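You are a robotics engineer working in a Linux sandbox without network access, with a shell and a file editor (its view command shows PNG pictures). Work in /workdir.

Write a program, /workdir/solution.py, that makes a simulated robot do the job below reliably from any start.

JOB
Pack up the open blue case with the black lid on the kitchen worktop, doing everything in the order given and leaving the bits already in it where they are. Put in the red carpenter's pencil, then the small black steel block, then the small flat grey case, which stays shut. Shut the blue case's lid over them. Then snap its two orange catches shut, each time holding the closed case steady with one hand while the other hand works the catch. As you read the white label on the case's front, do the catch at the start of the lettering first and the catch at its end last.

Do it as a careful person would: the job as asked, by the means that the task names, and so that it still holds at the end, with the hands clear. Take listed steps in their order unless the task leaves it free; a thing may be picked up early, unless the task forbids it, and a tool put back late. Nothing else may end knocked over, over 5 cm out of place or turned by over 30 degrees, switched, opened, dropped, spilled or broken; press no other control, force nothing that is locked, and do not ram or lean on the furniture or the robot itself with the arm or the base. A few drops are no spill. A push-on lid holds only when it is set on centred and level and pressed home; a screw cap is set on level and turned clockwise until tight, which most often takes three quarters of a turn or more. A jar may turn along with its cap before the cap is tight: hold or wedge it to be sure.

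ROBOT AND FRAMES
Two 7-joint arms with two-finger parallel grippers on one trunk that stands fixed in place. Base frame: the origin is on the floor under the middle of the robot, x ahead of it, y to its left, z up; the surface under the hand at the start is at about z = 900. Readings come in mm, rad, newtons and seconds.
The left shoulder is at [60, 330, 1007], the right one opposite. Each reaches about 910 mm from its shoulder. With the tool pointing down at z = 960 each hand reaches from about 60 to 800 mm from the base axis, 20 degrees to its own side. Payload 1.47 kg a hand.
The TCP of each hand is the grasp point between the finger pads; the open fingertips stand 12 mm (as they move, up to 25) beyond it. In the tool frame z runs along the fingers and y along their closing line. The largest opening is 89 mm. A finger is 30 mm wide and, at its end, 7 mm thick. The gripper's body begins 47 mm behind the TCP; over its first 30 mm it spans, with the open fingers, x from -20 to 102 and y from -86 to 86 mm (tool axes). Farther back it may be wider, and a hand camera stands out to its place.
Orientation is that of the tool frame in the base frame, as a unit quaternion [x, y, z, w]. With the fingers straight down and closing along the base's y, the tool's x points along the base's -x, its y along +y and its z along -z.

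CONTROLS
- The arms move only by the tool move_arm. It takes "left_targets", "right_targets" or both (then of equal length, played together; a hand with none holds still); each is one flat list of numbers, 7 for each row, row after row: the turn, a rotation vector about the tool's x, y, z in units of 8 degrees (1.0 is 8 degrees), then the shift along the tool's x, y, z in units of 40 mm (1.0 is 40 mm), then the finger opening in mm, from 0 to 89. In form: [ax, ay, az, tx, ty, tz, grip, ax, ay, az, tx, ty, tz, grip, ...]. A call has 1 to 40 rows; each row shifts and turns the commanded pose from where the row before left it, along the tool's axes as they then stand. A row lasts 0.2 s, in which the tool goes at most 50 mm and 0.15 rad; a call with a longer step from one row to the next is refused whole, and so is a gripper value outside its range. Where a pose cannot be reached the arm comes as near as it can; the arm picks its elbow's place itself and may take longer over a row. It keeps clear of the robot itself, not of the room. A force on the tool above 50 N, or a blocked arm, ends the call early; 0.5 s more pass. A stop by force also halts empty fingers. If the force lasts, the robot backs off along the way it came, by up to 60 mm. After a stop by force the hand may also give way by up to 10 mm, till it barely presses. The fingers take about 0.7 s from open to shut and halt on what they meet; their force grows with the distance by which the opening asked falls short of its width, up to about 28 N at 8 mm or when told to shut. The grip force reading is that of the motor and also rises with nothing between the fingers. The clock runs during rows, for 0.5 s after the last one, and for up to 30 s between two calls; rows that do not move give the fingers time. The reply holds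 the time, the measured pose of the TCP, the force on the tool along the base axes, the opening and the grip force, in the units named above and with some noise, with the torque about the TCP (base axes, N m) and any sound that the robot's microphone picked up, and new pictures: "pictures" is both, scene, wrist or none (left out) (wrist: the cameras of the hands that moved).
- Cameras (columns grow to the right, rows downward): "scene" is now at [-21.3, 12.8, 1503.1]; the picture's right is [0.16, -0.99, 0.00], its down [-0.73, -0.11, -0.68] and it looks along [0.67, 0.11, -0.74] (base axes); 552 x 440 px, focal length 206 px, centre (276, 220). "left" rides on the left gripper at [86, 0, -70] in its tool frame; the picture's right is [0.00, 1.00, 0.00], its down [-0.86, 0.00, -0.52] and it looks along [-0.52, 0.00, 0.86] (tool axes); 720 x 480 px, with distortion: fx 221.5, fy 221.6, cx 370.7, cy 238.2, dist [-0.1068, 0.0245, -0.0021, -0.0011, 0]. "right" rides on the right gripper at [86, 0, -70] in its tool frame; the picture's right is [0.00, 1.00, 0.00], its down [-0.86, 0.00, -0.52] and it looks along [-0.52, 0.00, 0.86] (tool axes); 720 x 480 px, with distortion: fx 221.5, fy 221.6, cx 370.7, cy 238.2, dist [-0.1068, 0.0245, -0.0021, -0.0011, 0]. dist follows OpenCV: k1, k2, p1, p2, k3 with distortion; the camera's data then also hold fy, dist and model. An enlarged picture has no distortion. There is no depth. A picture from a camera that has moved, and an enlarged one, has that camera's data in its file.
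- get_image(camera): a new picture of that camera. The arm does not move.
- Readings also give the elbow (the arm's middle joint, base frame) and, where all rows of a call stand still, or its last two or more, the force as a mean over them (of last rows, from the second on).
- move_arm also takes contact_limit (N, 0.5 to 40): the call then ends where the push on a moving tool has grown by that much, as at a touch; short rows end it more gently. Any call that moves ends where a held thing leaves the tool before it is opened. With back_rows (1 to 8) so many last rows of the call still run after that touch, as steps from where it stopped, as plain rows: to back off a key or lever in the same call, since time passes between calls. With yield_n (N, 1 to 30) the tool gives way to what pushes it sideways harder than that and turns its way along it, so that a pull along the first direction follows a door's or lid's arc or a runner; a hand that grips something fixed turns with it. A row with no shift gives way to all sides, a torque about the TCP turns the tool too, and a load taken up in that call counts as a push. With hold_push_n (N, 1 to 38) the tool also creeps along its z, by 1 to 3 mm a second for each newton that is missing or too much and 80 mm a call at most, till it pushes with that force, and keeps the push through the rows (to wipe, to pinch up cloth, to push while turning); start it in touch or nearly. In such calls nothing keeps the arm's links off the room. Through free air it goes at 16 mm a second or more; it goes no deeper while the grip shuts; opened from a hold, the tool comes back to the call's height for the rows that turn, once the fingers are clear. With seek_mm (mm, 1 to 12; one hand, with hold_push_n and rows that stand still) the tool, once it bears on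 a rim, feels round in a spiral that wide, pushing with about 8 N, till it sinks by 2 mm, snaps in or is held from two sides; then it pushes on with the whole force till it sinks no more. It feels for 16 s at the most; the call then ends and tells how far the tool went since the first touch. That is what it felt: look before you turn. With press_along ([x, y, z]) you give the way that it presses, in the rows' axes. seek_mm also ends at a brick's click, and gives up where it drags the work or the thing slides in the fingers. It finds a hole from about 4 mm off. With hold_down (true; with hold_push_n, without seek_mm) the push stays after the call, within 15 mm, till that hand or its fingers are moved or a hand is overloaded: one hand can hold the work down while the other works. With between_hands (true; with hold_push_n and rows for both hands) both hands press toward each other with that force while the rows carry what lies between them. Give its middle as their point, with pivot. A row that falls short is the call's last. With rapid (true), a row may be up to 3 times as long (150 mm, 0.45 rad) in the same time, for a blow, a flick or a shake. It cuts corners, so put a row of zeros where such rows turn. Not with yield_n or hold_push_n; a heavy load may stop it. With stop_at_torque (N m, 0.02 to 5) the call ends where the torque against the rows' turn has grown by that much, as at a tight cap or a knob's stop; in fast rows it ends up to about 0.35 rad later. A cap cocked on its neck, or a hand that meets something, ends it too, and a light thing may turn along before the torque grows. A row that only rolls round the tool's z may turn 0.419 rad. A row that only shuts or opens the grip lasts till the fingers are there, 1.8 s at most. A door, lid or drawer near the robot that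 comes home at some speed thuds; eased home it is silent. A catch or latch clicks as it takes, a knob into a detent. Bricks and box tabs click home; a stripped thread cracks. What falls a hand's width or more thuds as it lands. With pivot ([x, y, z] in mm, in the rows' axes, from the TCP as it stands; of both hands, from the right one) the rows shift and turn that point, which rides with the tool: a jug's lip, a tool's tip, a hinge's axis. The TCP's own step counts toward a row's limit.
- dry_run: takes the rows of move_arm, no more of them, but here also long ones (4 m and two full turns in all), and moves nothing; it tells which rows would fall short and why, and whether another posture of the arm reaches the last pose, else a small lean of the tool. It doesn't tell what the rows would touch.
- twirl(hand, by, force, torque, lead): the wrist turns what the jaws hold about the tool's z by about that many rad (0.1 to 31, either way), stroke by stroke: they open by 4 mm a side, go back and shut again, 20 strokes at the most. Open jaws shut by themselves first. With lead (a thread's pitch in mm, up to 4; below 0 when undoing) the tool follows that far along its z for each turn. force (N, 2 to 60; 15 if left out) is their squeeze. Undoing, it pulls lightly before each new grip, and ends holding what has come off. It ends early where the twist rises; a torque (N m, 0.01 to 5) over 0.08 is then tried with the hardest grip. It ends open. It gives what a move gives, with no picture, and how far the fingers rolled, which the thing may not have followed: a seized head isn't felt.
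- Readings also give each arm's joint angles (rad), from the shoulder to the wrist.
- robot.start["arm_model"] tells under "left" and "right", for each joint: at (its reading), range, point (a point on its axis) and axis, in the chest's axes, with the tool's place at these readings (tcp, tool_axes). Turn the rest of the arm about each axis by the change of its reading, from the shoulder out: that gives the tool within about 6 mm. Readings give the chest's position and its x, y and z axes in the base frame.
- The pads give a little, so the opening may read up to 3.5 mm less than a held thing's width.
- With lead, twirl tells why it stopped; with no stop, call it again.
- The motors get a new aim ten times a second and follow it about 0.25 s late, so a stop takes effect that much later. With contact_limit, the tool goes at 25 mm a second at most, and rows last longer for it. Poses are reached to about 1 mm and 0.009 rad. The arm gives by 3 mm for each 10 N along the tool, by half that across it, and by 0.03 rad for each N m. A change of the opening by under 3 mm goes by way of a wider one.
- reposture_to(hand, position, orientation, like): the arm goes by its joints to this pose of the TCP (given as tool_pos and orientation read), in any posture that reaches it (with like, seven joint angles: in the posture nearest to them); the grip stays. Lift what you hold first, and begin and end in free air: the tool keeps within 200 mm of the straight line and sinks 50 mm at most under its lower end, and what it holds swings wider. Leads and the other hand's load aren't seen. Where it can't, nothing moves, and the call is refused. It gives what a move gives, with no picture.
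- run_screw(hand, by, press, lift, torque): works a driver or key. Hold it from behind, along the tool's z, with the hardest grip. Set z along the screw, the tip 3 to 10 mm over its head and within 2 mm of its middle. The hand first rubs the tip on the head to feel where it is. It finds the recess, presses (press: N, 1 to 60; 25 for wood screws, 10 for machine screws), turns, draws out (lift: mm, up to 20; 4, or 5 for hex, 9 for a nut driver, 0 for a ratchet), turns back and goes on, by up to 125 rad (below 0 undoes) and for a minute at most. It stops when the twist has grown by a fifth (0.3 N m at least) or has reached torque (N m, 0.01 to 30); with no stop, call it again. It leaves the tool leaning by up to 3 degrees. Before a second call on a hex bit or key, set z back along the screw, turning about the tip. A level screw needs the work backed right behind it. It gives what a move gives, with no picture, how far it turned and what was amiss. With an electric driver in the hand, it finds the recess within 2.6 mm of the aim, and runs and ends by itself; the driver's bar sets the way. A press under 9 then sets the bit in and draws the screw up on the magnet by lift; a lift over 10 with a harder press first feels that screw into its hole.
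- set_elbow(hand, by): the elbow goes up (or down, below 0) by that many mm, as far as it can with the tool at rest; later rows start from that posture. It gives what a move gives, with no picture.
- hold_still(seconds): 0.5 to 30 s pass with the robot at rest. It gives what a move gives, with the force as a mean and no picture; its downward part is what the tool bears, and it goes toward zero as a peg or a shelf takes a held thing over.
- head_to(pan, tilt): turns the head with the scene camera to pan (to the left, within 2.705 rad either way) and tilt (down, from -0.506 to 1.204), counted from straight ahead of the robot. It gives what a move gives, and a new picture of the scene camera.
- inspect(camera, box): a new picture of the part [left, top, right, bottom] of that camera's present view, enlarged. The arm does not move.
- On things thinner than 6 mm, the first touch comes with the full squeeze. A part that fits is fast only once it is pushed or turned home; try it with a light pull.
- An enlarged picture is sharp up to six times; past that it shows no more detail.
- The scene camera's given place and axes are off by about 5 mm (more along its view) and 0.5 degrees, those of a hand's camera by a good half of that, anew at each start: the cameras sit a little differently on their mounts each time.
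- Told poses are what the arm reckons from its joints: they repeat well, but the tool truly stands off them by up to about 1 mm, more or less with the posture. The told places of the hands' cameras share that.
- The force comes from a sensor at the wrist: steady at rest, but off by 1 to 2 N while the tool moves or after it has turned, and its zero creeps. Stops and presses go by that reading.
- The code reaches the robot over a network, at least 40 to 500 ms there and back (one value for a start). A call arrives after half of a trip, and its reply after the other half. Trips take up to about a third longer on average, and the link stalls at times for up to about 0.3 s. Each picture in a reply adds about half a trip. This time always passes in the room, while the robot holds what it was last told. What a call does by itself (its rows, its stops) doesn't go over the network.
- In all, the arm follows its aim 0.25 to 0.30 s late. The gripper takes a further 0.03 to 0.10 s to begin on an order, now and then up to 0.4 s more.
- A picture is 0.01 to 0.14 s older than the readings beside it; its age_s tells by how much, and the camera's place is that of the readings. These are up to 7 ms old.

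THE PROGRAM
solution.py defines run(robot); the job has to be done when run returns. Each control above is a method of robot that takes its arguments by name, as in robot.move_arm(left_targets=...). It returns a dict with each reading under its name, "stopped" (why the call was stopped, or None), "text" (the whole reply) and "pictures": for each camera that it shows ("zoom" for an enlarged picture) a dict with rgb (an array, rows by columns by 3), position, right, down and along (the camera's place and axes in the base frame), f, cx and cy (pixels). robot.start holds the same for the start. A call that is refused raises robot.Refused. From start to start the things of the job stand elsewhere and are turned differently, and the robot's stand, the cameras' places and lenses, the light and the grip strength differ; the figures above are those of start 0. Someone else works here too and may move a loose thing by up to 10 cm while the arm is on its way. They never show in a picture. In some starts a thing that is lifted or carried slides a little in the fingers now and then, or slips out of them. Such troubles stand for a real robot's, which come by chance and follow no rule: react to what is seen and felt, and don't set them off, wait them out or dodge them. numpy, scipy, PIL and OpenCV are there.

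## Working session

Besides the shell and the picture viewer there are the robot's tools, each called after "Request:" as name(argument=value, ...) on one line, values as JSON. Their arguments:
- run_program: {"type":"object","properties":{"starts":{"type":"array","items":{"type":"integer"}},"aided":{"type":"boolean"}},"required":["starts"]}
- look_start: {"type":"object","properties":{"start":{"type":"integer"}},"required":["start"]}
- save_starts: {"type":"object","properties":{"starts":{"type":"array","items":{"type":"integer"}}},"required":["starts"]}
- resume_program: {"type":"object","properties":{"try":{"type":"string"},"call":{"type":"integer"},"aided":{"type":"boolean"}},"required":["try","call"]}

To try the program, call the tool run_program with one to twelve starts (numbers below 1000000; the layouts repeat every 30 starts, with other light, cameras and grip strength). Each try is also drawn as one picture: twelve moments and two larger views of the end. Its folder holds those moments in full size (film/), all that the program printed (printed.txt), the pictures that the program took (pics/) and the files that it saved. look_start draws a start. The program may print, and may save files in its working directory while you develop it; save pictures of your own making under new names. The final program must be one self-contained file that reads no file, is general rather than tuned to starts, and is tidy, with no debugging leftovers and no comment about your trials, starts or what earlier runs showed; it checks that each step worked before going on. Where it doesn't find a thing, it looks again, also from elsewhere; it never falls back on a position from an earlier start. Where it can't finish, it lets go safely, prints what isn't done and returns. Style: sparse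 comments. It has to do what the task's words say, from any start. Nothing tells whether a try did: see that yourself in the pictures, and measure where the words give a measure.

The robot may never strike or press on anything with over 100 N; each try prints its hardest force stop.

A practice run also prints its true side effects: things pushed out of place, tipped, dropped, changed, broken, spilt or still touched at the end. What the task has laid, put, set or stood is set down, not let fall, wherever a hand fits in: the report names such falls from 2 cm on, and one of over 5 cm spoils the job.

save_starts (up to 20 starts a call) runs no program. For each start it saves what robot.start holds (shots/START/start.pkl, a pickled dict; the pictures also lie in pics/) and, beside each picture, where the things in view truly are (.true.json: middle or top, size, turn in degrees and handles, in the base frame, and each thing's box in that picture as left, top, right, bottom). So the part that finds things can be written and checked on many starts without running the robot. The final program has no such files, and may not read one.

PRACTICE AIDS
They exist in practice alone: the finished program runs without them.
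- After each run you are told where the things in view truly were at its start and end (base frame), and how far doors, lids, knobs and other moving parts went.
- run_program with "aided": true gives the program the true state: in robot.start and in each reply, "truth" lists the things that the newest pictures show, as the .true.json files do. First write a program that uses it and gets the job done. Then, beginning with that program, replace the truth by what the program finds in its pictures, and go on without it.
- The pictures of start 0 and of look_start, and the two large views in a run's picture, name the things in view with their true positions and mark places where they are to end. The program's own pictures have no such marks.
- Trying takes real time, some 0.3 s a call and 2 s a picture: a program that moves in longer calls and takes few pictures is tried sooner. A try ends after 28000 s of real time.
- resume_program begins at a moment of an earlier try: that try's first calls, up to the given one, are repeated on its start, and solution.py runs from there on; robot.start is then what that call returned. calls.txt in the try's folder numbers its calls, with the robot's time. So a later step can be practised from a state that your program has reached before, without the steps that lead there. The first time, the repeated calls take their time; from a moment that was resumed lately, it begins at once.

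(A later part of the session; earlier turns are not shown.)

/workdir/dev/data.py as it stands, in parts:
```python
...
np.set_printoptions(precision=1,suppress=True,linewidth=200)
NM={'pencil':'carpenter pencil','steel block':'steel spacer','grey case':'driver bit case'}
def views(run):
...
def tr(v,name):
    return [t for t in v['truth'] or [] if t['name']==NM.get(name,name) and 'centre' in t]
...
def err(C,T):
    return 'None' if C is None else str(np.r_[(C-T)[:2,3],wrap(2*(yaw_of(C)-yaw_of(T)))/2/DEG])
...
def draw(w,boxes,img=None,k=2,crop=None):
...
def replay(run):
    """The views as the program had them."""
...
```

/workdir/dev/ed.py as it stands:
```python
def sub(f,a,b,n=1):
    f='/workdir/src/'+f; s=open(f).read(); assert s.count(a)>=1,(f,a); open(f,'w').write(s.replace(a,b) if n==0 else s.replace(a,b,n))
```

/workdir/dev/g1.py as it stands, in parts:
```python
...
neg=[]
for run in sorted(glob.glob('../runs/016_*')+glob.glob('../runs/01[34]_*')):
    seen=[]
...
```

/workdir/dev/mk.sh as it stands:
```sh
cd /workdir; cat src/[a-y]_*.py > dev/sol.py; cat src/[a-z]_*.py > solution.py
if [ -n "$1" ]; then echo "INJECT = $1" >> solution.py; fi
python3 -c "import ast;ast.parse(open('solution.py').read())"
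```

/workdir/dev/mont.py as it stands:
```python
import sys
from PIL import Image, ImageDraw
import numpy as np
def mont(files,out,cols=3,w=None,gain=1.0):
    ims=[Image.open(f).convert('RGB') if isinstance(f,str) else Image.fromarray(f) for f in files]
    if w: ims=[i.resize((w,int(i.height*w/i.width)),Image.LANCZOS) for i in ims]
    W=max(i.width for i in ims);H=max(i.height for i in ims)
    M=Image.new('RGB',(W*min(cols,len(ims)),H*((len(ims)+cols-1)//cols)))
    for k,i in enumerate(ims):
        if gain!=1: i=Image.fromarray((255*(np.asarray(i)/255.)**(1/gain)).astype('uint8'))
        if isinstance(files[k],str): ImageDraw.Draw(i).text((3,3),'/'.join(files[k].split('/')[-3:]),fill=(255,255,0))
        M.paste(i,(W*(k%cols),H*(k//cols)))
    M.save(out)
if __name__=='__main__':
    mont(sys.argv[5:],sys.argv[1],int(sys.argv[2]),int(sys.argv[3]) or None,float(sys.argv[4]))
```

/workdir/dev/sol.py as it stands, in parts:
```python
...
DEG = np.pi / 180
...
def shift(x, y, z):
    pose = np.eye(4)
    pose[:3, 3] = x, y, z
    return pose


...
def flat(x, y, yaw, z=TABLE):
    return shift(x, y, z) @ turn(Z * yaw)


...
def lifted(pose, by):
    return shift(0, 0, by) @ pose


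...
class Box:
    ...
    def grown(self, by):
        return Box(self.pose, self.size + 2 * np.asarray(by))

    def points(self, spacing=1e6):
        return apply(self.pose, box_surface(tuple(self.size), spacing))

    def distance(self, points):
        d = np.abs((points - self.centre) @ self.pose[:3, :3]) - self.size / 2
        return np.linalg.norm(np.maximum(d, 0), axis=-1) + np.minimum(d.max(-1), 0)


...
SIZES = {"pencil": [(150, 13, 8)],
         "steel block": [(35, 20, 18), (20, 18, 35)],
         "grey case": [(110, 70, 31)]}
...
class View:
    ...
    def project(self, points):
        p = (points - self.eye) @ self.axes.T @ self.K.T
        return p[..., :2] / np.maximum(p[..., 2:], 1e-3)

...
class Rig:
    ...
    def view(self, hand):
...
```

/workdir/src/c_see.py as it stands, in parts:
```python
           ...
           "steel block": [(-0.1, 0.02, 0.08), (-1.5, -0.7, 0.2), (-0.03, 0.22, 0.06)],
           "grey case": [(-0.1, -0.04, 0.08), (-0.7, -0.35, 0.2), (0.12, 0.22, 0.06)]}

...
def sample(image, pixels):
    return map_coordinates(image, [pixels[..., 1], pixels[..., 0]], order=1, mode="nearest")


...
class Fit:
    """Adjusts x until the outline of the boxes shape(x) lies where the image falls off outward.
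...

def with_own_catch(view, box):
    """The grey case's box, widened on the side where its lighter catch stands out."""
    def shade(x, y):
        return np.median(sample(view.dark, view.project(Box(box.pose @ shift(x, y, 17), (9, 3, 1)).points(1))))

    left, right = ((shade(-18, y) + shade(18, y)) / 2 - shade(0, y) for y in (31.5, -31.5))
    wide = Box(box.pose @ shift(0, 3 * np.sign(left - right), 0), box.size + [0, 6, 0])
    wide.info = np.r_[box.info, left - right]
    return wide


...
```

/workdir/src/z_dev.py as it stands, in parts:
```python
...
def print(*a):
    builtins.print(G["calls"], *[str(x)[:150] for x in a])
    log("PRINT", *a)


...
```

```bash
cd /workdir/dev; cat > g2.py <<'E'
from data import *
ims=[]
for run,calls in (('016_start65',(59,73)),('016_start72',(42,56)),('016_start64',(44,))):
    for v,w in replay('../runs/'+run):
        if v['call'] in calls:
            c=np.array(tr(v,'steel block')[0]['centre']); print(tr(v,'steel block')[0]); p=w.project(c).astype(int); cr=(p[0]-50,p[1]-40,p[0]+50,p[1]+40)
            m=w.dark[p[1],p[0]]
            ims.append(np.vstack([draw(w,[],k=3,crop=cr),draw(w,[],100-(w.dark-m)*200,k=3,crop=cr),draw(w,[],100+(w.blue)*400,k=3,crop=cr)]))
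Image.fromarray(np.hstack(ims)).save('m.png')
E
python3 g2.py
```

```text
{'name': 'steel spacer', 'centre': [470.0, -238.0, 944.0], 'size': [35.0, 20.0, 18.0], 'yaw': -20.0, 'tilt': 180, 'foot_top_z': [935.0, 953.0]}
{'name': 'steel spacer', 'centre': [470.0, -238.0, 944.0], 'size': [35.0, 20.0, 18.0], 'yaw': -20.0, 'tilt': 180, 'foot_top_z': [935.0, 953.0]}
{'name': 'steel spacer', 'centre': [483.0, -166.0, 944.0], 'size': [35.0, 20.0, 18.0], 'yaw': -108.0, 'tilt': 0, 'foot_top_z': [935.0, 953.0]}
{'name': 'steel spacer', 'centre': [483.0, -166.0, 944.0], 'size': [35.0, 20.0, 18.0], 'yaw': -108.0, 'tilt': 0, 'foot_top_z': [935.0, 953.0]}
{'name': 'steel spacer', 'centre': [275.0, -339.0, 910.0], 'size': [35.0, 20.0, 18.0], 'yaw': -125.0, 'tilt': 90, 'foot_top_z': [900.0, 920.0]}
```

View /workdir/dev/m.png

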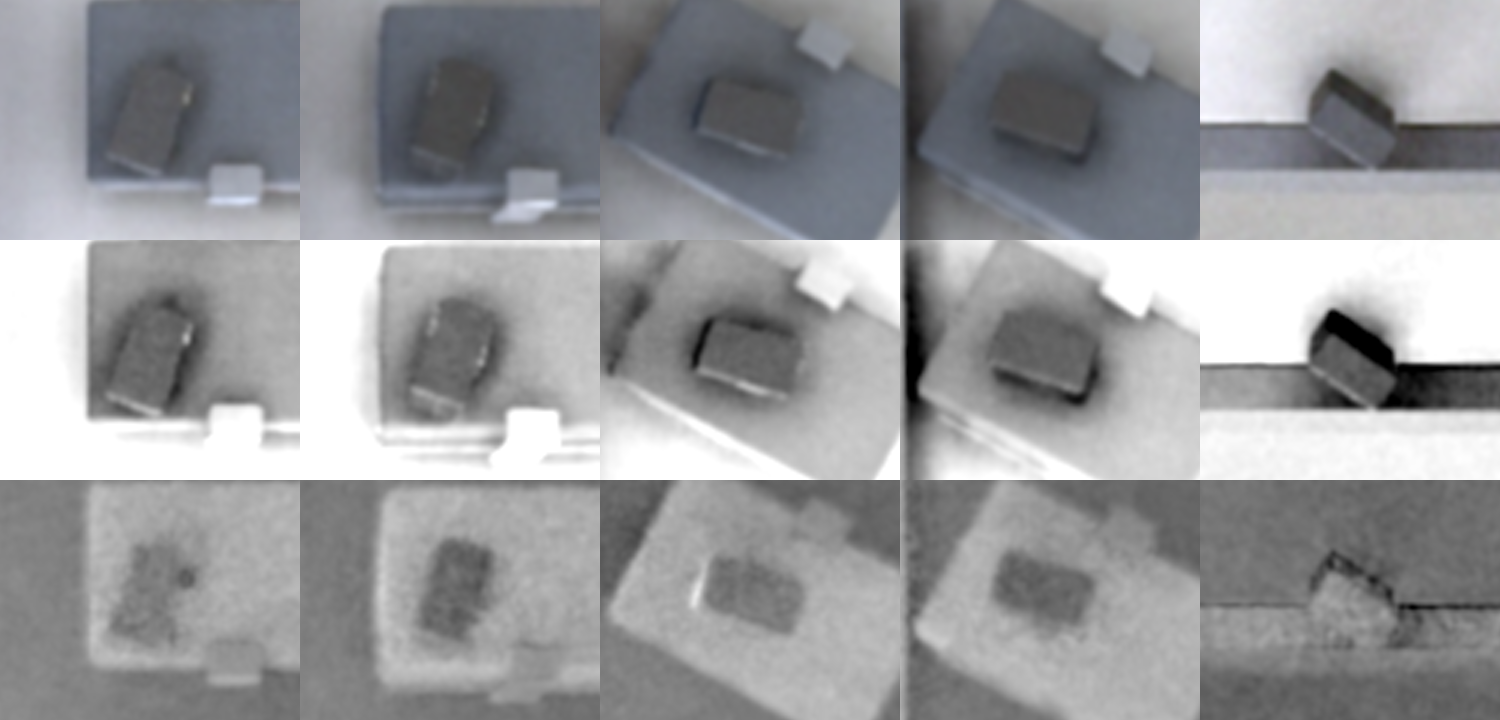

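```bash
cd /workdir/dev; python3 - <<'E'
from ed import sub
sub('c_see.py','''def with_own_catch(view, box):''','''def block_on(view, grey):
    """Boxes on top of the grey case that may be the steel block, the likeliest first."""
    size, image = SIZES["steel block"][0], view.dark - 1.5 * view.blue
    top = Box(lifted(grey.pose, 28), grey.size * [0.75, 0.6, 0])
    ground = np.median(sample(image, view.project(top.points(4))))

    def stands_out(box):
        block_on.info = np.median(sample(image, view.project(box.grown(-4).points(3)))) - ground
        return top.distance(box.centre) < 14 and np.median(sample(image, view.project(box.grown(-4).points(3)))) > ground + 0.2

    fits = [Fit(view, image, lambda v: [Box(flat(*v, z), size)], [x, y, yaw], 10, view.hidden, least=0.12)
            for x, y, z in top.points(14) for yaw in np.arange(4) * 45 * DEG if stands_out(Box(flat(x, y, yaw, z), size))]
    fits.sort(key=lambda fit: -fit.match)
    block_on.info = [(f.match, f.contrast, stands_out(f.boxes[0]), block_on.info) for f in fits if f.seen > 0.8 and stands_out(f.boxes[0])][:1]
    return [fit.boxes[0] for fit in fits if fit.match > 0.7 and fit.seen > 0.8 and stands_out(fit.boxes[0])]


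def with_own_catch(view, box):''')
E
sh mk.sh; cat > g1.py <<'E'
from data import *
import sys,time
np.set_printoptions(precision=2)
neg=[]
for run in sorted(sum((glob.glob('../runs/'+a) for a in sys.argv[1:]),[])):
    seen=[]
    for v,w in replay(run):
        g,b=tr(v,'grey case'),tr(v,'steel block')
        if not g or v['case'] is None or v['held'] or 'grey case' in v['packed']: continue
        G=Box(flat(*g[0]['centre'][:2],g[0]['yaw']*DEG,915.5)@shift(0,-3,0),(110,76,31)); d=np.linalg.norm(G.centre-w.eye)
        if d>450 or g[0]['centre'][2]>915: continue
        t0=time.time(); f=block_on(w,G); t0=time.time()-t0
        if b and b[0]['centre'][2]>940:
            if any(np.linalg.norm(e-w.eye)<10 for e in seen): continue
            seen.append(w.eye); print(v['id'],round(d),np.array(block_on.info),f and err(f[0].pose,flat(*b[0]['centre'][:2],b[0]['yaw']*DEG)))
        else:
            neg.append([*(block_on.info or [[0]*4])[0],d,t0])
            if f: print('FALSE',v['id'],round(d),np.array(block_on.info))
neg=np.array(neg); print(len(neg)); print(np.percentile(neg,[50,90,99,100],0))
E
OMP_NUM_THREADS=1 python3 g1.py '01[2346]_*'
```

```text
016_start65/078_right 267 0.469162 [ -9.12   6.3  -72.77]
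016_start65/080_right 369 0.56961584 [-0.27  3.4   7.06]
016_start65/088_right 291 [] []
016_start65/095_right 285 0.41392064 [-1.   -2.12 10.8 ]
016_start65/102_right 338 0.95336366 [0.85 0.23 5.74]
016_start65/110_right 361 [] []
016_start72/056_right 274 0.36747026 [ 3.8   1.44 -0.67]
016_start72/059_right 343 0.13385296 [1.16 3.96 4.43]
016_start72/067_right 322 [] []
016_start72/075_right 284 0.47176933 [1.17 1.95 0.63]
016_start72/082_right 402 0.32591438 [2.   3.97 1.34]
016_start72/090_right 409 [] []
300
[[  0.     0.     0.     0.   343.84   0.03]
 [  0.     0.     0.     0.   410.32   0.08]
 [  0.46   0.13   1.     0.3  445.43   0.27]
 [  0.58   0.16   1.     0.49 446.6    0.35]]
```

```bash
cd /workdir; ls; ls dev dev/src; wc -l dev/src/*.py; cat dev/mk.sh
```

```text
dev
pics
runs
shots
solution.py
src
start0
dev:
audit.py
base.py
build.sh
cands.pkl
data.py
e1.py
e2.py
e3.py
e4.py
ed.py
f1.py
f2.py
f3.py
f4.py
f5.py
f6.py
f7.py
f8.py
f9.py
g1.py
g2.py
grid.py
kin.py
lab.py
lib0.py
m.png
m2.png
mk.sh
mont.py
ov.py
room.py
rows.pkl
sc0.png
sc1.png
sc2.png
show.py
sim.py
sim2.py
sol.py
t1.py
t2.py
t3.py
t4.py
t_lid.py
tab.py
top.py
truth.py
v1.py
v2.py
v3.py
v4.py
v5.py
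v6.py
v7.py
w1.py
cd /workdir; cat src/[a-y]_*.py > dev/sol.py; cat src/[a-z]_*.py > solution.py
if [ -n "$1" ]; then echo "INJECT = $1" >> solution.py; fi
python3 -c "import ast;ast.parse(open('solution.py').read())"ls: cannot access 'dev/src': No such file or directory
wc: 'dev/src/*.py': No such file or directory
```

```bash
cd /workdir; cat dev/src/f_job.py dev/src/z_dev.py
```

```text
cat: dev/src/f_job.py: No such file or directory
cat: dev/src/z_dev.py: No such file or directory
```

```bash
cd /workdir; wc -l src/*.py; cat src/f_job.py src/z_dev.py
```

```text
  144 src/a_geo.py
   41 src/b_things.py
  334 src/c_see.py
  264 src/d_plan.py
   54 src/e_rig.py
  391 src/f_job.py
  152 src/z_dev.py
 1380 total


# The job

TRIES = 7
OVERVIEW = aimed([-98, 0, 160], 0, LOOK_DOWN)


def other(hand):
    return "left" if hand == "right" else "right"


class Job:
    def __init__(self, robot):
        self.rig = Rig(robot)
        self.case, self.lid, self.catches = None, LID_OPEN, dict.fromkeys(SIDE, CATCH_OPEN)
        self.loose, self.packed, self.bits, self.held = {}, {}, [], dict.fromkeys(SIDE)
        self.last_place, self.glimpses, self.transfer = {}, {name: [] for name in SIZES}, None

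    def case_parts(self):
        if self.case is None:
            return []
        parts = [wall.moved(self.case) for wall in WALLS] + lid_parts(self.case, self.lid)
        return parts + [part for side in SIDE for part in catch_parts(self.case, side, self.catches[side])]

    def obstacles(self, but=None):
        return [CUPBOARD] + self.case_parts() + [bulk(name, box) for name, box in self.loose.items() if name != but]

    def contents(self):
        return self.bits + [bulk(name, box) for name, box in self.packed.items()]

    # Moving

    def go(self, hand, *poses, **options):
        if not self.rig.move(hand, *poses, **options):
            raise Failed(f"the {hand} hand was stopped: {self.rig.now['stopped']}")
        if self.rig.miss(hand, poses[-1]) > 5:
            self.rig.move(hand, poses[-1], **options)
        if self.rig.miss(hand, poses[-1]) > 10:
            raise Failed(f"the {hand} hand fell short of its aim")

    def go_by_case(self, hand, *poses, **options):
        self.go(hand, *[self.case @ pose for pose in poses], **options)

    def travel(self, hand, pose):
        gap, held = max(self.rig.gap(hand), self.rig.opening[hand]), self.held[hand]
        if self.rig.miss(hand, pose) > 2 or np.linalg.norm(rotvec(inverse(pose) @ self.rig.pose(hand))) > DEG:
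            way = route(hand, self.rig.pose(hand), pose, gap, self.obstacles() + [WORKTOP], held)
            self.go(hand, *way, step=22 if held else 35)

    def park(self, hand):
        pose = aimed([400, 420 * SIDE[hand], TABLE + 250], 0, LOOK_DOWN)
        if self.rig.miss(hand, pose) > 20:
            self.travel(hand, pose)

    def arrive(self, hand, pose, camera):
        """Goes to a pose in the case's frame, and follows the case if the camera then shows that it has moved."""
        for _ in range(3):
            self.travel(hand, self.case @ pose)
            view = self.look(camera)
            if not view.shows_case:
                self.travel(camera, self.case @ shift(-50, 50 * SIDE[camera], 70) @ OVERVIEW)
                self.look(camera)
            elif self.rig.miss(hand, self.case @ pose) < 10:
                return view
        raise Failed("the blue case was not seen")

    def heading(self, hand, point):
        """The direction, in the case's frame, in which the arm reaches for this point of it."""
        dx, dy, _ = point - apply(inverse(self.case), SHOULDER[hand])
        return np.clip(np.arctan2(dy, dx), -50 * DEG, 50 * DEG)

    def back_off(self):
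        self.withdraw()
        for hand in SIDE:
            pose = self.rig.pose(hand)
            if clearance(hand, pose, self.rig.gap(hand), self.case_parts() + [WORKTOP]) < 15:
                self.rig.move(hand, pose @ shift(0, 0, -60), step=5, contact_limit=10)

    # Looking

    def note_case(self, view):
        for lid in (LID_OPEN, 0) if len(self.packed) == len(SIZES) else (LID_OPEN,):
            case = find_case(view, self.case, shut=not lid)
            if case is not None:
                overhead = np.linalg.norm(view.eye[:2] - case[:2, 3]) < 80
                if self.case is None or overhead or has_moved(case, self.case):
                    self.case = case
                self.lid = lid
                return True
        return False

    def is_credible(self, name, box, view):
        """Whether a sighting lies near where the thing last was, or agrees with one made from elsewhere."""
        return name in self.last_place and np.linalg.norm((box.centre - self.last_place[name])[:2]) < 150 or any(
            np.linalg.norm(place - box.centre) < 14 and np.linalg.norm(eye - view.eye) > 100
            for eye, place in self.glimpses[name])

    def note_things(self, view):
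        hidden = view.hidden | view.cover([box.grown(3) for box in [SHELL.moved(self.case), *self.case_parts()]])
        for name in [name for name in reversed(SIZES) if name not in self.packed]:
            box = last = self.loose.pop(name, None)
            if not last or np.linalg.norm(last.centre - view.eye) < 350:
                found = sightings(view, name, hidden, last)
                box = next((box for box in found if self.is_credible(name, box, view)), None)
                self.glimpses[name] += [(view.eye, box.centre) for box in found]
                if last and not box and masked(hidden, view.project(last.points(10))).mean() > 0.2:
                    box = last
            if box:
                self.loose[name], self.last_place[name] = box, box.centre
                hidden = hidden | view.cover([box.grown(3)])

    def look(self, hand):
        view = self.rig.view(hand)
        if self.held[hand]:
            view.hidden |= view.cover([self.held[hand].grown(8).moved(self.rig.pose(hand))])
        view.shows_case = self.note_case(view)
        if self.case is not None and not self.held[hand]:
            self.note_things(view)
        return view

    def look_down(self, hand):
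        self.park(other(hand))
        self.travel(hand, self.case @ OVERVIEW)
        self.rig.grip(hand, WIDE)
        return self.arrive(hand, OVERVIEW, hand)

    def look_at(self, place):
        hand, pose = plan_look(place, self.obstacles())
        self.park(other(hand))
        self.travel(hand, pose)
        self.rig.grip(hand, WIDE)
        return self.look(hand)

    def survey(self):
        for hand in SIDE:
            self.note_case(self.rig.view(hand))
        for hand in SIDE:
            self.park(hand)
            self.look(hand)
        for hand in SIDE:
            if self.case is None:
                self.travel(hand, aimed([330, 120 * SIDE[hand], TABLE + 280], 0, LOOK_DOWN))
                self.look(hand)
                self.park(hand)
        if self.case is None:
            raise Failed("the blue case was not found")
        self.bits = find_bits(self.look_down("left"), self.case)

    def seen_inside(self, name, hand):
        box = find_inside(self.look_down(hand), self.case, name, self.contents())
        if box:
            self.packed[name] = box
            self.loose.pop(name, None)
        return bool(box)

    def search(self, name):
        """Looks from one place after another until the thing is seen, on the worktop or in the case."""
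        if name in self.last_place:
            self.look_at(self.last_place[name])
        if name in self.loose or self.seen_inside(name, "right"):
            return
        for place in LOOKOUTS:
            if name not in self.loose:
                self.look_at(place)
        if name not in self.loose:
            raise Failed(f"the {name} was not found")

    # Packing

    def approach(self, name):
        """Brings a hand over the thing, and returns it with its grasp once a close look agrees with the one before."""
        last = None
        for _ in range(8):
            thing = self.loose[name]
            hand, grasp = plan_transfer(name, thing, self.case, self.contents(), self.obstacles(but=name))
            if grasp is None:
                self.draw_out(name)
                last = None
            else:
                self.park(other(hand))
                self.rig.grip(hand, min(grasp.opening, self.rig.opening[hand]))
                self.travel(hand, grasp.hover)
                self.rig.grip(hand, grasp.opening)
                if last and apart(thing.pose, last.pose) < 12:
                    return hand, grasp
                self.look(hand)
                last = thing
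            if self.loose.get(name, thing) is thing:
                self.loose.pop(name, None)
                raise Failed(f"the {name} was not where it had been seen")
        raise Failed(f"the {name} could not be got at")

    def draw_out(self, name):
        """Slides a thing that lies too close to others into the open, with the shut fingertips on its top."""
        view = self.look_at(self.last_place[name])
        if name not in self.loose:
            return
        hand, top, move = plan_drag(name, self.loose[name], self.obstacles(but=name), view)
        self.park(other(hand))
        self.rig.grip(hand, 0)
        self.travel(hand, lifted(top, 80))
        self.go(hand, lifted(top, 8), step=5, contact_limit=4)
        if not self.rig.move(hand, lifted(top, -6), step=2, contact_limit=3):
            self.rig.rest(hand, hold_push_n=6)
            self.rig.move(hand, shift(*move) @ self.rig.pose(hand), step=5, hold_push_n=6)
        self.go(hand, lifted(self.rig.pose(hand), 80), step=15)
        self.look_at(self.last_place[name] + move)

    def holds(self, hand, grasp):
        return -8 <= self.rig.gap(hand) - grasp.width <= 3

    def take(self, name, hand, grasp):
        self.rig.move(hand, grasp.near, grasp.pose @ shift(0, 0, -6), step=5, contact_limit=5)
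        if self.rig.miss(hand, grasp.pose) < 9:
            self.rig.move(hand, lifted(grasp.pose, -3 * grasp.on_surface), step=2, contact_limit=3)
        if self.rig.miss(hand, grasp.pose) > 6:
            raise Failed(f"the fingers met something beside the {name}")
        if self.rig.now["stopped"]:
            self.rig.move(hand, lifted(self.rig.pose(hand), 1))
        self.rig.grip(hand, 0)
        if not self.holds(hand, grasp):
            raise Failed(f"the fingers missed the {name}")
        self.held[hand] = bulk(name, grasp.held)
        self.go(hand, grasp.high, step=15)

    def lower(self, hand, pose):
        """Goes down to the pose until the held thing touches, and tells whether that was at about its height."""
        if self.rig.move(hand, lifted(pose, 8), step=5, contact_limit=5):
            self.rig.move(hand, lifted(pose, -12), step=2, contact_limit=3)
        return self.rig.pose(hand)[2, 3] < pose[2, 3] + 16

    def put(self, name, hand, grasp):
        release = release_gap(name, grasp.width)
        spot = best_spot(hand, name, grasp.held, release, self.case, self.contents())[1]
        if spot is None:
            raise Failed(f"there is no room for the {name}")
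        above = lifted(spot, grasp.high[2, 3] - TABLE - spot[2, 3])
        self.arrive(hand, above, hand)
        self.travel(hand, self.case @ above)
        if not self.holds(hand, grasp):
            raise Failed(f"the {name} slipped")
        if not self.lower(hand, self.case @ spot):
            raise Failed(f"the {name} met something on its way in")
        self.rig.grip(hand, release)
        self.held[hand] = None

    def withdraw(self):
        """Ends a transfer with the hand raised; a thing that it still holds is first set back where it lay."""
        if not self.transfer:
            return
        name, hand, grasp = self.transfer

        def rise():
            pose = self.rig.pose(hand)
            self.go(hand, lifted(pose, max(0, grasp.high[2, 3] - pose[2, 3])), step=18)

        if self.held[hand]:
            self.rig.rest(hand)
        if self.rig.opening[hand] == 0 and self.rig.gap(hand) > 3:
            if self.held[hand]:
                rise()
                self.travel(hand, grasp.high)
                self.lower(hand, grasp.pose)
            self.rig.grip(hand, release_gap(name, self.rig.gap(hand) + 2))
        self.held[hand], self.transfer, self.last_place[name] = None, None, self.rig.pose(hand)[:3, 3]
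        self.go(hand, self.rig.pose(hand) @ shift(0, 0, -25), step=8)
        rise()

    def pack(self, name):
        if name not in self.loose:
            self.search(name)
        if name in self.packed:
            return
        hand, grasp = self.approach(name)
        self.transfer = name, hand, grasp
        del self.loose[name]
        self.take(name, hand, grasp)
        self.put(name, hand, grasp)
        self.withdraw()
        if not self.seen_inside(name, hand):
            raise Failed(f"the {name} was not seen in the case")

    # Shutting

    def lower_lid(self):
        """The left hand brings the lid down by its edge, and the right one eases it home under its tab."""
        def at_edge(angle, back=0):
            lid, along = lid_frame(angle * DEG), unit([0.34, -0.94, -0.15])
            pose, across = shift(*apply(lid, [-180, 150, 3]) - back * along), unit(np.cross(along, lid[:3, 0]))
            pose[:3, :3] = np.c_[np.cross(across, along), across, along]
            return pose

        def under_tab(angle, drop=0, back=0):
            point = apply(lid_frame(angle * DEG), [-TAB_END - 8, 10, 0]) - [back, 0, drop]
            return aimed(point, 25 * DEG, 45 * DEG) @ shift(-15.5, 0, 0)

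        self.travel("right", self.case @ shift(0, -280, 40) @ OVERVIEW)
        self.rig.grip("left", WIDE)
        self.arrive("left", at_edge(95, 70), "right")
        self.rig.grip("right", 0)
        self.go_by_case("left", at_edge(95), step=5, contact_limit=4)
        self.rig.opening["left"] = 36
        self.go_by_case("left", *[at_edge(angle) for angle in range(90, 29, -5)], step=12)
        self.lid = 27 * DEG
        self.travel("right", self.case @ under_tab(22, 10, 40))
        self.go_by_case("right", under_tab(22, 10), under_tab(22), step=10)
        self.go_by_case("left", at_edge(22), step=6)
        self.rig.opening["left"] = 50
        self.go_by_case("left", at_edge(22, 70), step=15)
        self.go_by_case("right", *[under_tab(angle) for angle in range(20, 3, -4)], step=6)
        self.go_by_case("right", under_tab(0), under_tab(0, 6), step=1.2)
        self.lid = 0
        self.go_by_case("right", under_tab(0, 6, 28), under_tab(0, -70, 35), step=15)

    def shut_lid(self):
        self.look_down("right")
        if self.lid:
            self.lower_lid()
            self.look_down("right")
        if self.lid:
            raise Failed("the lid is still open")

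    def snap(self, side):
        """One hand presses the shut case down on the worktop while the other pushes the catch on its own side home."""
        holder = other(side)
        for tilt in (0, 10, 20, 30):
            on_lid = fingertips_on([-55, 85 * SIDE[holder], LID_TOP], 0, tilt * DEG)
            if spare_reach(holder, self.case @ lifted(on_lid, 60)) > 5:
                break

        def on_catch(angle, out=0):
            point = apply(catch_frame(side, angle * DEG), [-2, 0, 32]) - out * X
            heading = self.heading(side, catch_frame(side, 0)[:3, 3])
            return aimed(point - 7 * abs(np.sin(heading)) * X, heading, 25 * DEG) @ shift(-15, 0, 1 - tip(0))

        def is_shut(clicked):
            self.catches[side] = catch_angle(self.rig.view(side), self.case, side)
            return self.catches[side] < (27 if clicked else 12) * DEG

        ready = lifted(on_catch(70, 25), 80)
        self.rig.opening = dict.fromkeys(SIDE, 0)
        self.park(side)
        self.arrive(holder, lifted(on_lid, 40), holder)
        self.go_by_case(holder, lifted(on_lid, 15), step=10)
        if self.rig.move(holder, self.case @ lifted(on_lid, -8), step=2, contact_limit=3):
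            raise Failed("the lid was not felt")
        if self.rig.miss(holder, self.case @ on_lid) > 7:
            raise Failed("the lid is not right down")
        self.rig.rest(holder, hold_push_n=20, hold_down=True, press_along=(-on_lid[2, :3]).tolist())
        self.travel(side, self.case @ ready)
        if not is_shut(False):
            self.go_by_case(side, on_catch(70, 25), on_catch(70, 10), step=12)
            for angle in (60, 45, 30, 20, 15, 10, 5, 0, -5):
                free = self.rig.move(side, self.case @ on_catch(angle), step=3, contact_limit=6)
                clicked = "click" in self.rig.heard
                if clicked or not free:
                    break
            self.go_by_case(side, on_catch(30, 30), ready, step=12)
            if not is_shut(clicked):
                raise Failed(f"the {side} catch did not take")
        self.go_by_case(holder, lifted(on_lid, 60), step=12)

    def clear_hands(self):
        self.back_off()
        for hand in SIDE:
            self.park(hand)

    def attempt(self, step, *arguments):
        for retry in range(TRIES):
            try:
                if retry:
                    self.back_off()
                step(*arguments)
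                return True
            except (Failed, self.rig.robot.Refused) as trouble:
                print(trouble)
        return False


def run(robot):
    job = Job(robot)
    steps = [("find the blue case", job.survey)]
    steps += [(f"put in the {name}", job.pack, name) for name in SIZES]
    steps += [("shut the lid", job.shut_lid)]
    steps += [(f"snap the {side} catch", job.snap, side) for side in ("left", "right")]
    while steps and job.attempt(*steps[0][1:]):
        steps.pop(0)
    if not job.attempt(job.clear_hands):
        steps.append(("take the hands clear",))
    print("Not done: " + ", ".join(step[0] for step in steps) if steps else "The case is packed and latched.")


# ---- development hooks ----
import pickle, time, traceback, builtins
np.set_printoptions(precision=1, suppress=True, linewidth=200)
NM = {'pencil': 'carpenter pencil', 'steel block': 'steel spacer', 'grey case': 'driver bit case'}
_run, _view, _plan, _drag, _look, _inside, _route, _catch, _bits = run, Rig.view, plan_transfer, plan_drag, Job.look, find_inside, route, catch_angle, find_bits
G = {"n": 0, "calls": 0}
INJECT = {}


def log(*a):
    with open("log.txt", "a") as f:
        builtins.print(G["calls"], *a, file=f)


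def print(*a):
    builtins.print(G["calls"], *[str(x)[:150] for x in a])
    log("PRINT", *a)


def where():
    return [f.name for f in traceback.extract_stack() if f.name in dir(Job)]


class Spy:
    def __init__(self, robot):
        self.r, self.start, self.Refused = robot, robot.start, robot.Refused

    def __getattr__(self, name):
        def call(**kw):
            cut = False
            if name == "move_arm" and "put" in where() and "travel" in where():
                key, thing = next(iter(kw)), G["job"].transfer[0]
                rows = np.reshape(kw[key], (-1, 7))
                if len(rows) > 8 and INJECT.get(thing):
                    lo, hi = INJECT[thing].pop(0)
                    k = int(np.random.default_rng(int(abs(rows.sum()) * 1e4)).uniform(lo, hi) * len(rows))
                    rows = np.vstack([rows[:k + 2], np.zeros((7, 7))])
                    rows[k:k + 4, 6] = min(89, G["job"].transfer[2].width + 25)
                    kw[key], cut = rows.ravel().tolist(), True
            rep = getattr(self.r, name)(**kw)
            if cut:
                rep["stopped"] = "INJECTED"
            G["calls"] += 1
            G["rep"] = rep
            if name == "move_arm":
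                h = "left" if "left_targets" in kw else "right"
                heard = [l for l in rep["text"].splitlines() if l.startswith("heard")]
                log("move", ".".join(w for w in where() if w not in ("attempt", "go", "go_by_case", "pack")), h, rep["time_s"], len(kw[h + "_targets"]) // 7, rep[h + "_tool_pos"], "F", rep[h + "_contact_force"], "gap", rep[h + "_finger_gap"], *heard, "STOP " + rep["stopped"] if rep["stopped"] else "", "| q", rep[h + "_joint angles"], "el", rep[h + "_elbow"])
            return rep
        return call


def view(self, hand):
    v = _view(self, hand)
    rep, job = G["rep"], G["job"]
    G["truth"] = rep.get("truth")
    pic = dict(rep["pictures"][hand]); pic.pop("rgb")
    G.setdefault("log", []).append(dict(call=G["calls"], hand=hand, pic=pic, tool=self.pose(hand), gap=self.gap(hand), truth=G["truth"], where=where(),
        offsets=list(self.offsets[hand]), packed={n: (b.pose, b.size) for n, b in job.packed.items()}, loose={n: (b.pose, b.size) for n, b in job.loose.items()},
        case=job.case, lid=job.lid, catches=dict(job.catches), other=(self.pose(other(hand)), self.gap(other(hand))),
        held=job.held[hand] and (job.held[hand].pose, job.held[hand].size)))
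    pickle.dump(G["log"], open("views.pkl", "wb"))
    return v


def _t(name):
    return [t for t in G["truth"] or [] if t["name"] == name and "centre" in t]


def _err(C, T):
    return np.r_[(inverse(T) @ C)[:2, 3], wrap(2 * (yaw_of(C) - yaw_of(T))) / 2 / DEG]


def look(self, hand):
    before, t0 = dict(self.loose), time.process_time()
    find_case.info = 0, 0
    v = _look(self, hand)
    out = [f"case {v.shows_case} m{find_case.info[0]:.2f} s{find_case.info[1]:.2f} lid {self.lid / DEG:.0f}"]
    for t in _t("boring bit case") * (self.case is not None):
        out.append(_err(self.case, flat(*t["centre"][:2], (t["yaw"] + 90) * DEG)))
    for n in NM:
        b = self.loose.get(n)
        if b is not before.get(n):
            t = _t(NM[n])
            out += ["|", n[:3], "lost" if b is None else _err(b.pose, flat(*t[0]["centre"][:2], t[0]["yaw"] * DEG) @ shift(-10 * (n == "pencil"), -3 * (n == "grey case"), 0)) if t else f"at{b.centre}"]
    log("look", ".".join(w for w in where() if w not in ("attempt", "pack", "look")), hand, *out, f"{time.process_time() - t0:.1f}s")
    return v


def plan_transfer(name, thing, *a):
    hand, grasp = _plan(name, thing, *a)
    log("plan", name, thing.centre, round(yaw_of(thing.pose) / DEG), hand, *(grasp.info if grasp else ()))
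    return hand, grasp


def plan_drag(*a):
    r = _drag(*a)
    log("drag", r[0], r[1][:3, 3], r[1][:3, 2] * 100, r[2])
    return r


def find_inside(view, case, name, contents):
    b = _inside(view, case, name, contents)
    log("inside", name, round(find_inside.info, 2), b and b.centre)
    return b


def route(*a):
    t0 = time.process_time()
    r = _route(*a)
    if len(r) > 1:
        log("route", a[0], a[1][:3, 3], *[p[:3, 3] for p in r], f"{time.process_time() - t0:.1f}s")
    return r


def catch_angle(*a):
    r = _catch(*a)
    log("catch", a[2], round(r / DEG), [t.get("now") for t in _t(a[2] + " case catch")])
    return r


def find_bits(*a):
    r = _bits(*a)
    log("bits", *[(*b.centre[:2].round().astype(int).tolist(), round(yaw_of(b.pose) / DEG)) for b in r[::2]])
    return r


Rig.view, Job.look = view, look


def run(robot):
    init = Job.__init__

    def keep(self, r):
        G["job"] = self
        init(self, r)
    Job.__init__ = keep
    t = time.time()
    try:
        _run(Spy(robot))
    except Exception:
        builtins.print(traceback.format_exc()[-600:])
    Job.__init__ = init
    if G["job"].case is not None:
        c = robot.start["pictures"]["scene"]
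        d = np.array([c["right"], c["down"], c["along"]]) @ (apply(G["job"].case, [-110, 0, 35]) - c["position"])
        u, v = c["cx"] + c["f"] * d[0] / d[2], c["cy"] + c["f"] * d[1] / d[2]
        z = robot.inspect(camera="scene", box=[int(u - 46), int(v - 23), int(u + 46), int(v + 23)])
        cv2.imwrite("label.png", z["pictures"]["zoom"]["rgb"][..., ::-1])
    log("time", G["rep"]["time_s"], "real", round(time.time() - t), "cpu", round(time.process_time()))
```

```bash
cd /workdir; cat src/a_geo.py src/b_things.py
```

```text
"""Packs the pencil, the steel block and the grey case into the blue case, shuts its lid and snaps its catches.

Lengths are in mm and angles in rad. A pose is a 4 x 4 matrix in the base frame.
"""
import heapq
import itertools
from functools import lru_cache

import cv2
import numpy as np
from scipy.ndimage import gaussian_filter, map_coordinates, median_filter
from scipy.spatial.transform import Rotation

DEG = np.pi / 180
X, Y, Z = np.eye(3)
TABLE = 900.0
SIDE = {"left": 1, "right": -1}
WIDE = 89


class Failed(Exception):
    """A step could not be done."""


# Geometry

def unit(v):
    return np.asarray(v, float) / np.linalg.norm(v)


def wrap(angle):
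    return (angle + np.pi) % (2 * np.pi) - np.pi


def shift(x, y, z):
    pose = np.eye(4)
    pose[:3, 3] = x, y, z
    return pose


def turn(vector):
    pose = np.eye(4)
    pose[:3, :3] = cv2.Rodrigues(np.asarray(vector, float))[0]
    return pose


def swing(a, b):
    """The shortest turn from direction a to direction b."""
    axis = np.cross(a, b)
    return axis / (np.linalg.norm(axis) + 1e-12) * np.arctan2(np.linalg.norm(axis), a @ b)


def rotvec(pose):
    return Rotation.from_matrix(pose[:3, :3]).as_rotvec()


def flat(x, y, yaw, z=TABLE):
    return shift(x, y, z) @ turn(Z * yaw)


def yaw_of(pose):
    return np.arctan2(pose[1, 0], pose[0, 0])


def apply(pose, points):
    return np.asarray(points, float) @ pose[:3, :3].T + pose[:3, 3]


def inverse(pose):
    return np.linalg.inv(pose)


def apart(a, b):
    return np.linalg.norm(a[:3, 3] - b[:3, 3])


def lifted(pose, by):
    return shift(0, 0, by) @ pose


@lru_cache(maxsize=None)
def box_surface(size, spacing):
    axes = [np.linspace(-0.5, 0.5, int(np.ceil(s / spacing)) + 1) for s in size]
    grid = np.stack(np.meshgrid(*axes), -1).reshape(-1, 3)
    return grid[np.abs(grid).max(1) > 0.499] * size


class Box:
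    def __init__(self, pose, size):
        self.pose, self.size = pose, np.abs(np.array(size, float))
        self.centre = pose[:3, 3]

    def moved(self, pose):
        return Box(pose @ self.pose, self.size)

    def grown(self, by):
        return Box(self.pose, self.size + 2 * np.asarray(by))

    def points(self, spacing=1e6):
        return apply(self.pose, box_surface(tuple(self.size), spacing))

    def distance(self, points):
        d = np.abs((points - self.centre) @ self.pose[:3, :3]) - self.size / 2
        return np.linalg.norm(np.maximum(d, 0), axis=-1) + np.minimum(d.max(-1), 0)


def span(x, y, z):
    low, high = np.array([x, y, z], float).T
    return Box(shift(*(low + high) / 2), high - low)


def strut(a, b, width, depth):
    a, b = np.array(a, float), np.array(b, float)
    return Box(shift(*(a + b) / 2) @ turn(swing(Z, b - a)), (width, depth, np.linalg.norm(b - a)))


# The hand, in its tool frame

def tip(gap):
    """How far the fingertips stand beyond the TCP."""
    return np.sqrt(55 ** 2 - (gap / 2 - 9.5) ** 2) - 30


def fingers(gap):
    g, t = gap / 2, tip(gap)
    return [part for s in (1, -1) for part in (span((-16, 16), (s * g, s * (g + 7)), (t - 41, t)),
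                                               span((-8, 8), (s * (g + 7), s * (g + 14)), (t - 44, t - 9)))]


def gripper(gap):
    g, t = gap / 2, tip(gap)
    y, z = (np.interp(gap, [0, 25, 45, 76, 89], v) for v in ([52, 63, 70, 79, 83], [-44, -50, -55, -67, -74]))
    parts = fingers(gap) + [span((-26, 33), (-52, 52), (-90, -48)), span((-38, 38), (-52, 52), (-160, -90))]
    for s in (1, -1):
        parts += [strut((0, s * (g + 10), t - 42), (0, s * 20, -76), 28, 15),
                  strut((0, s * (g + 12), t - 47), (0, s * y, z), 16, 17),
                  strut((0, s * y, z), (0, s * 40, -90), 16, 15)]
    return parts


@lru_cache(maxsize=None)
def hand_points(gap):
    camera = [strut((86, 0, -70), (102, 0, -96), 30, 30), strut((36, 0, -125), (86, 0, -95), 12, 12)]
    return np.vstack([b.points(6 if i < 4 else 10) for i, b in enumerate(gripper(gap) + camera)])


# The things. The blue case's frame lies under its middle, with x toward the hinge; its label reads from +y to -y.

SIZES = {"pencil": [(150, 13, 8)],
         "steel block": [(35, 20, 18), (20, 18, 35)],
         "grey case": [(110, 70, 31)]}
FLOOR, RIM, INNER = 5, 70, np.array([106, 146])
SHELL = span((-110, 110), (-150, 150), (0, RIM - 4))
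SHUT_CASE = span((-110, 110), (-150, 150), (0, 78))
BIT = span((-41, -25), (-11, 11), (0, 22)), span((-25, 41), (-5, 5), (0, 12))
WALLS = [wall for s in (1, -1) for wall in (span((s * 106, s * 110), (-150, 150), (0, RIM)),
                                            span((-110, 110), (s * 146, s * 150), (0, RIM)))]
LID_TOP, TAB_END = 80, 236
CATCH_Y = {"left": 96, "right": -96}
LID_OPEN, CATCH_OPEN = 95 * DEG, 45 * DEG
WORKTOP = span((200, 1100), (-1000, 1000), (TABLE - 100, TABLE))
CUPBOARD = span((540, 1100), (-1000, 1000), (TABLE + 470, TABLE + 900))


def bulk(name, box):
    """The box with room for the pencil's point."""
    return box.grown((20 * (name == "pencil"), 0, 0))


def lid_frame(angle):
    return shift(110, 0, 74) @ turn(Y * angle)


def catch_frame(side, angle):
    return shift(-115, CATCH_Y[side], 48) @ turn(-Y * angle)


def lid_parts(case, angle):
    parts = span((-220, 0), (-150, 150), (0, 6)), span((-TAB_END, -220), (-30, 30), (0, 6))
    return [part.moved(case @ lid_frame(angle)) for part in parts]


def catch_parts(case, side, angle):
    parts = span((-4, 0), (-18, 18), (0, 38)), span((-4, 15), (-18, 18), (34, 38))
    return [part.moved(case @ catch_frame(side, angle)) for part in parts]
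```

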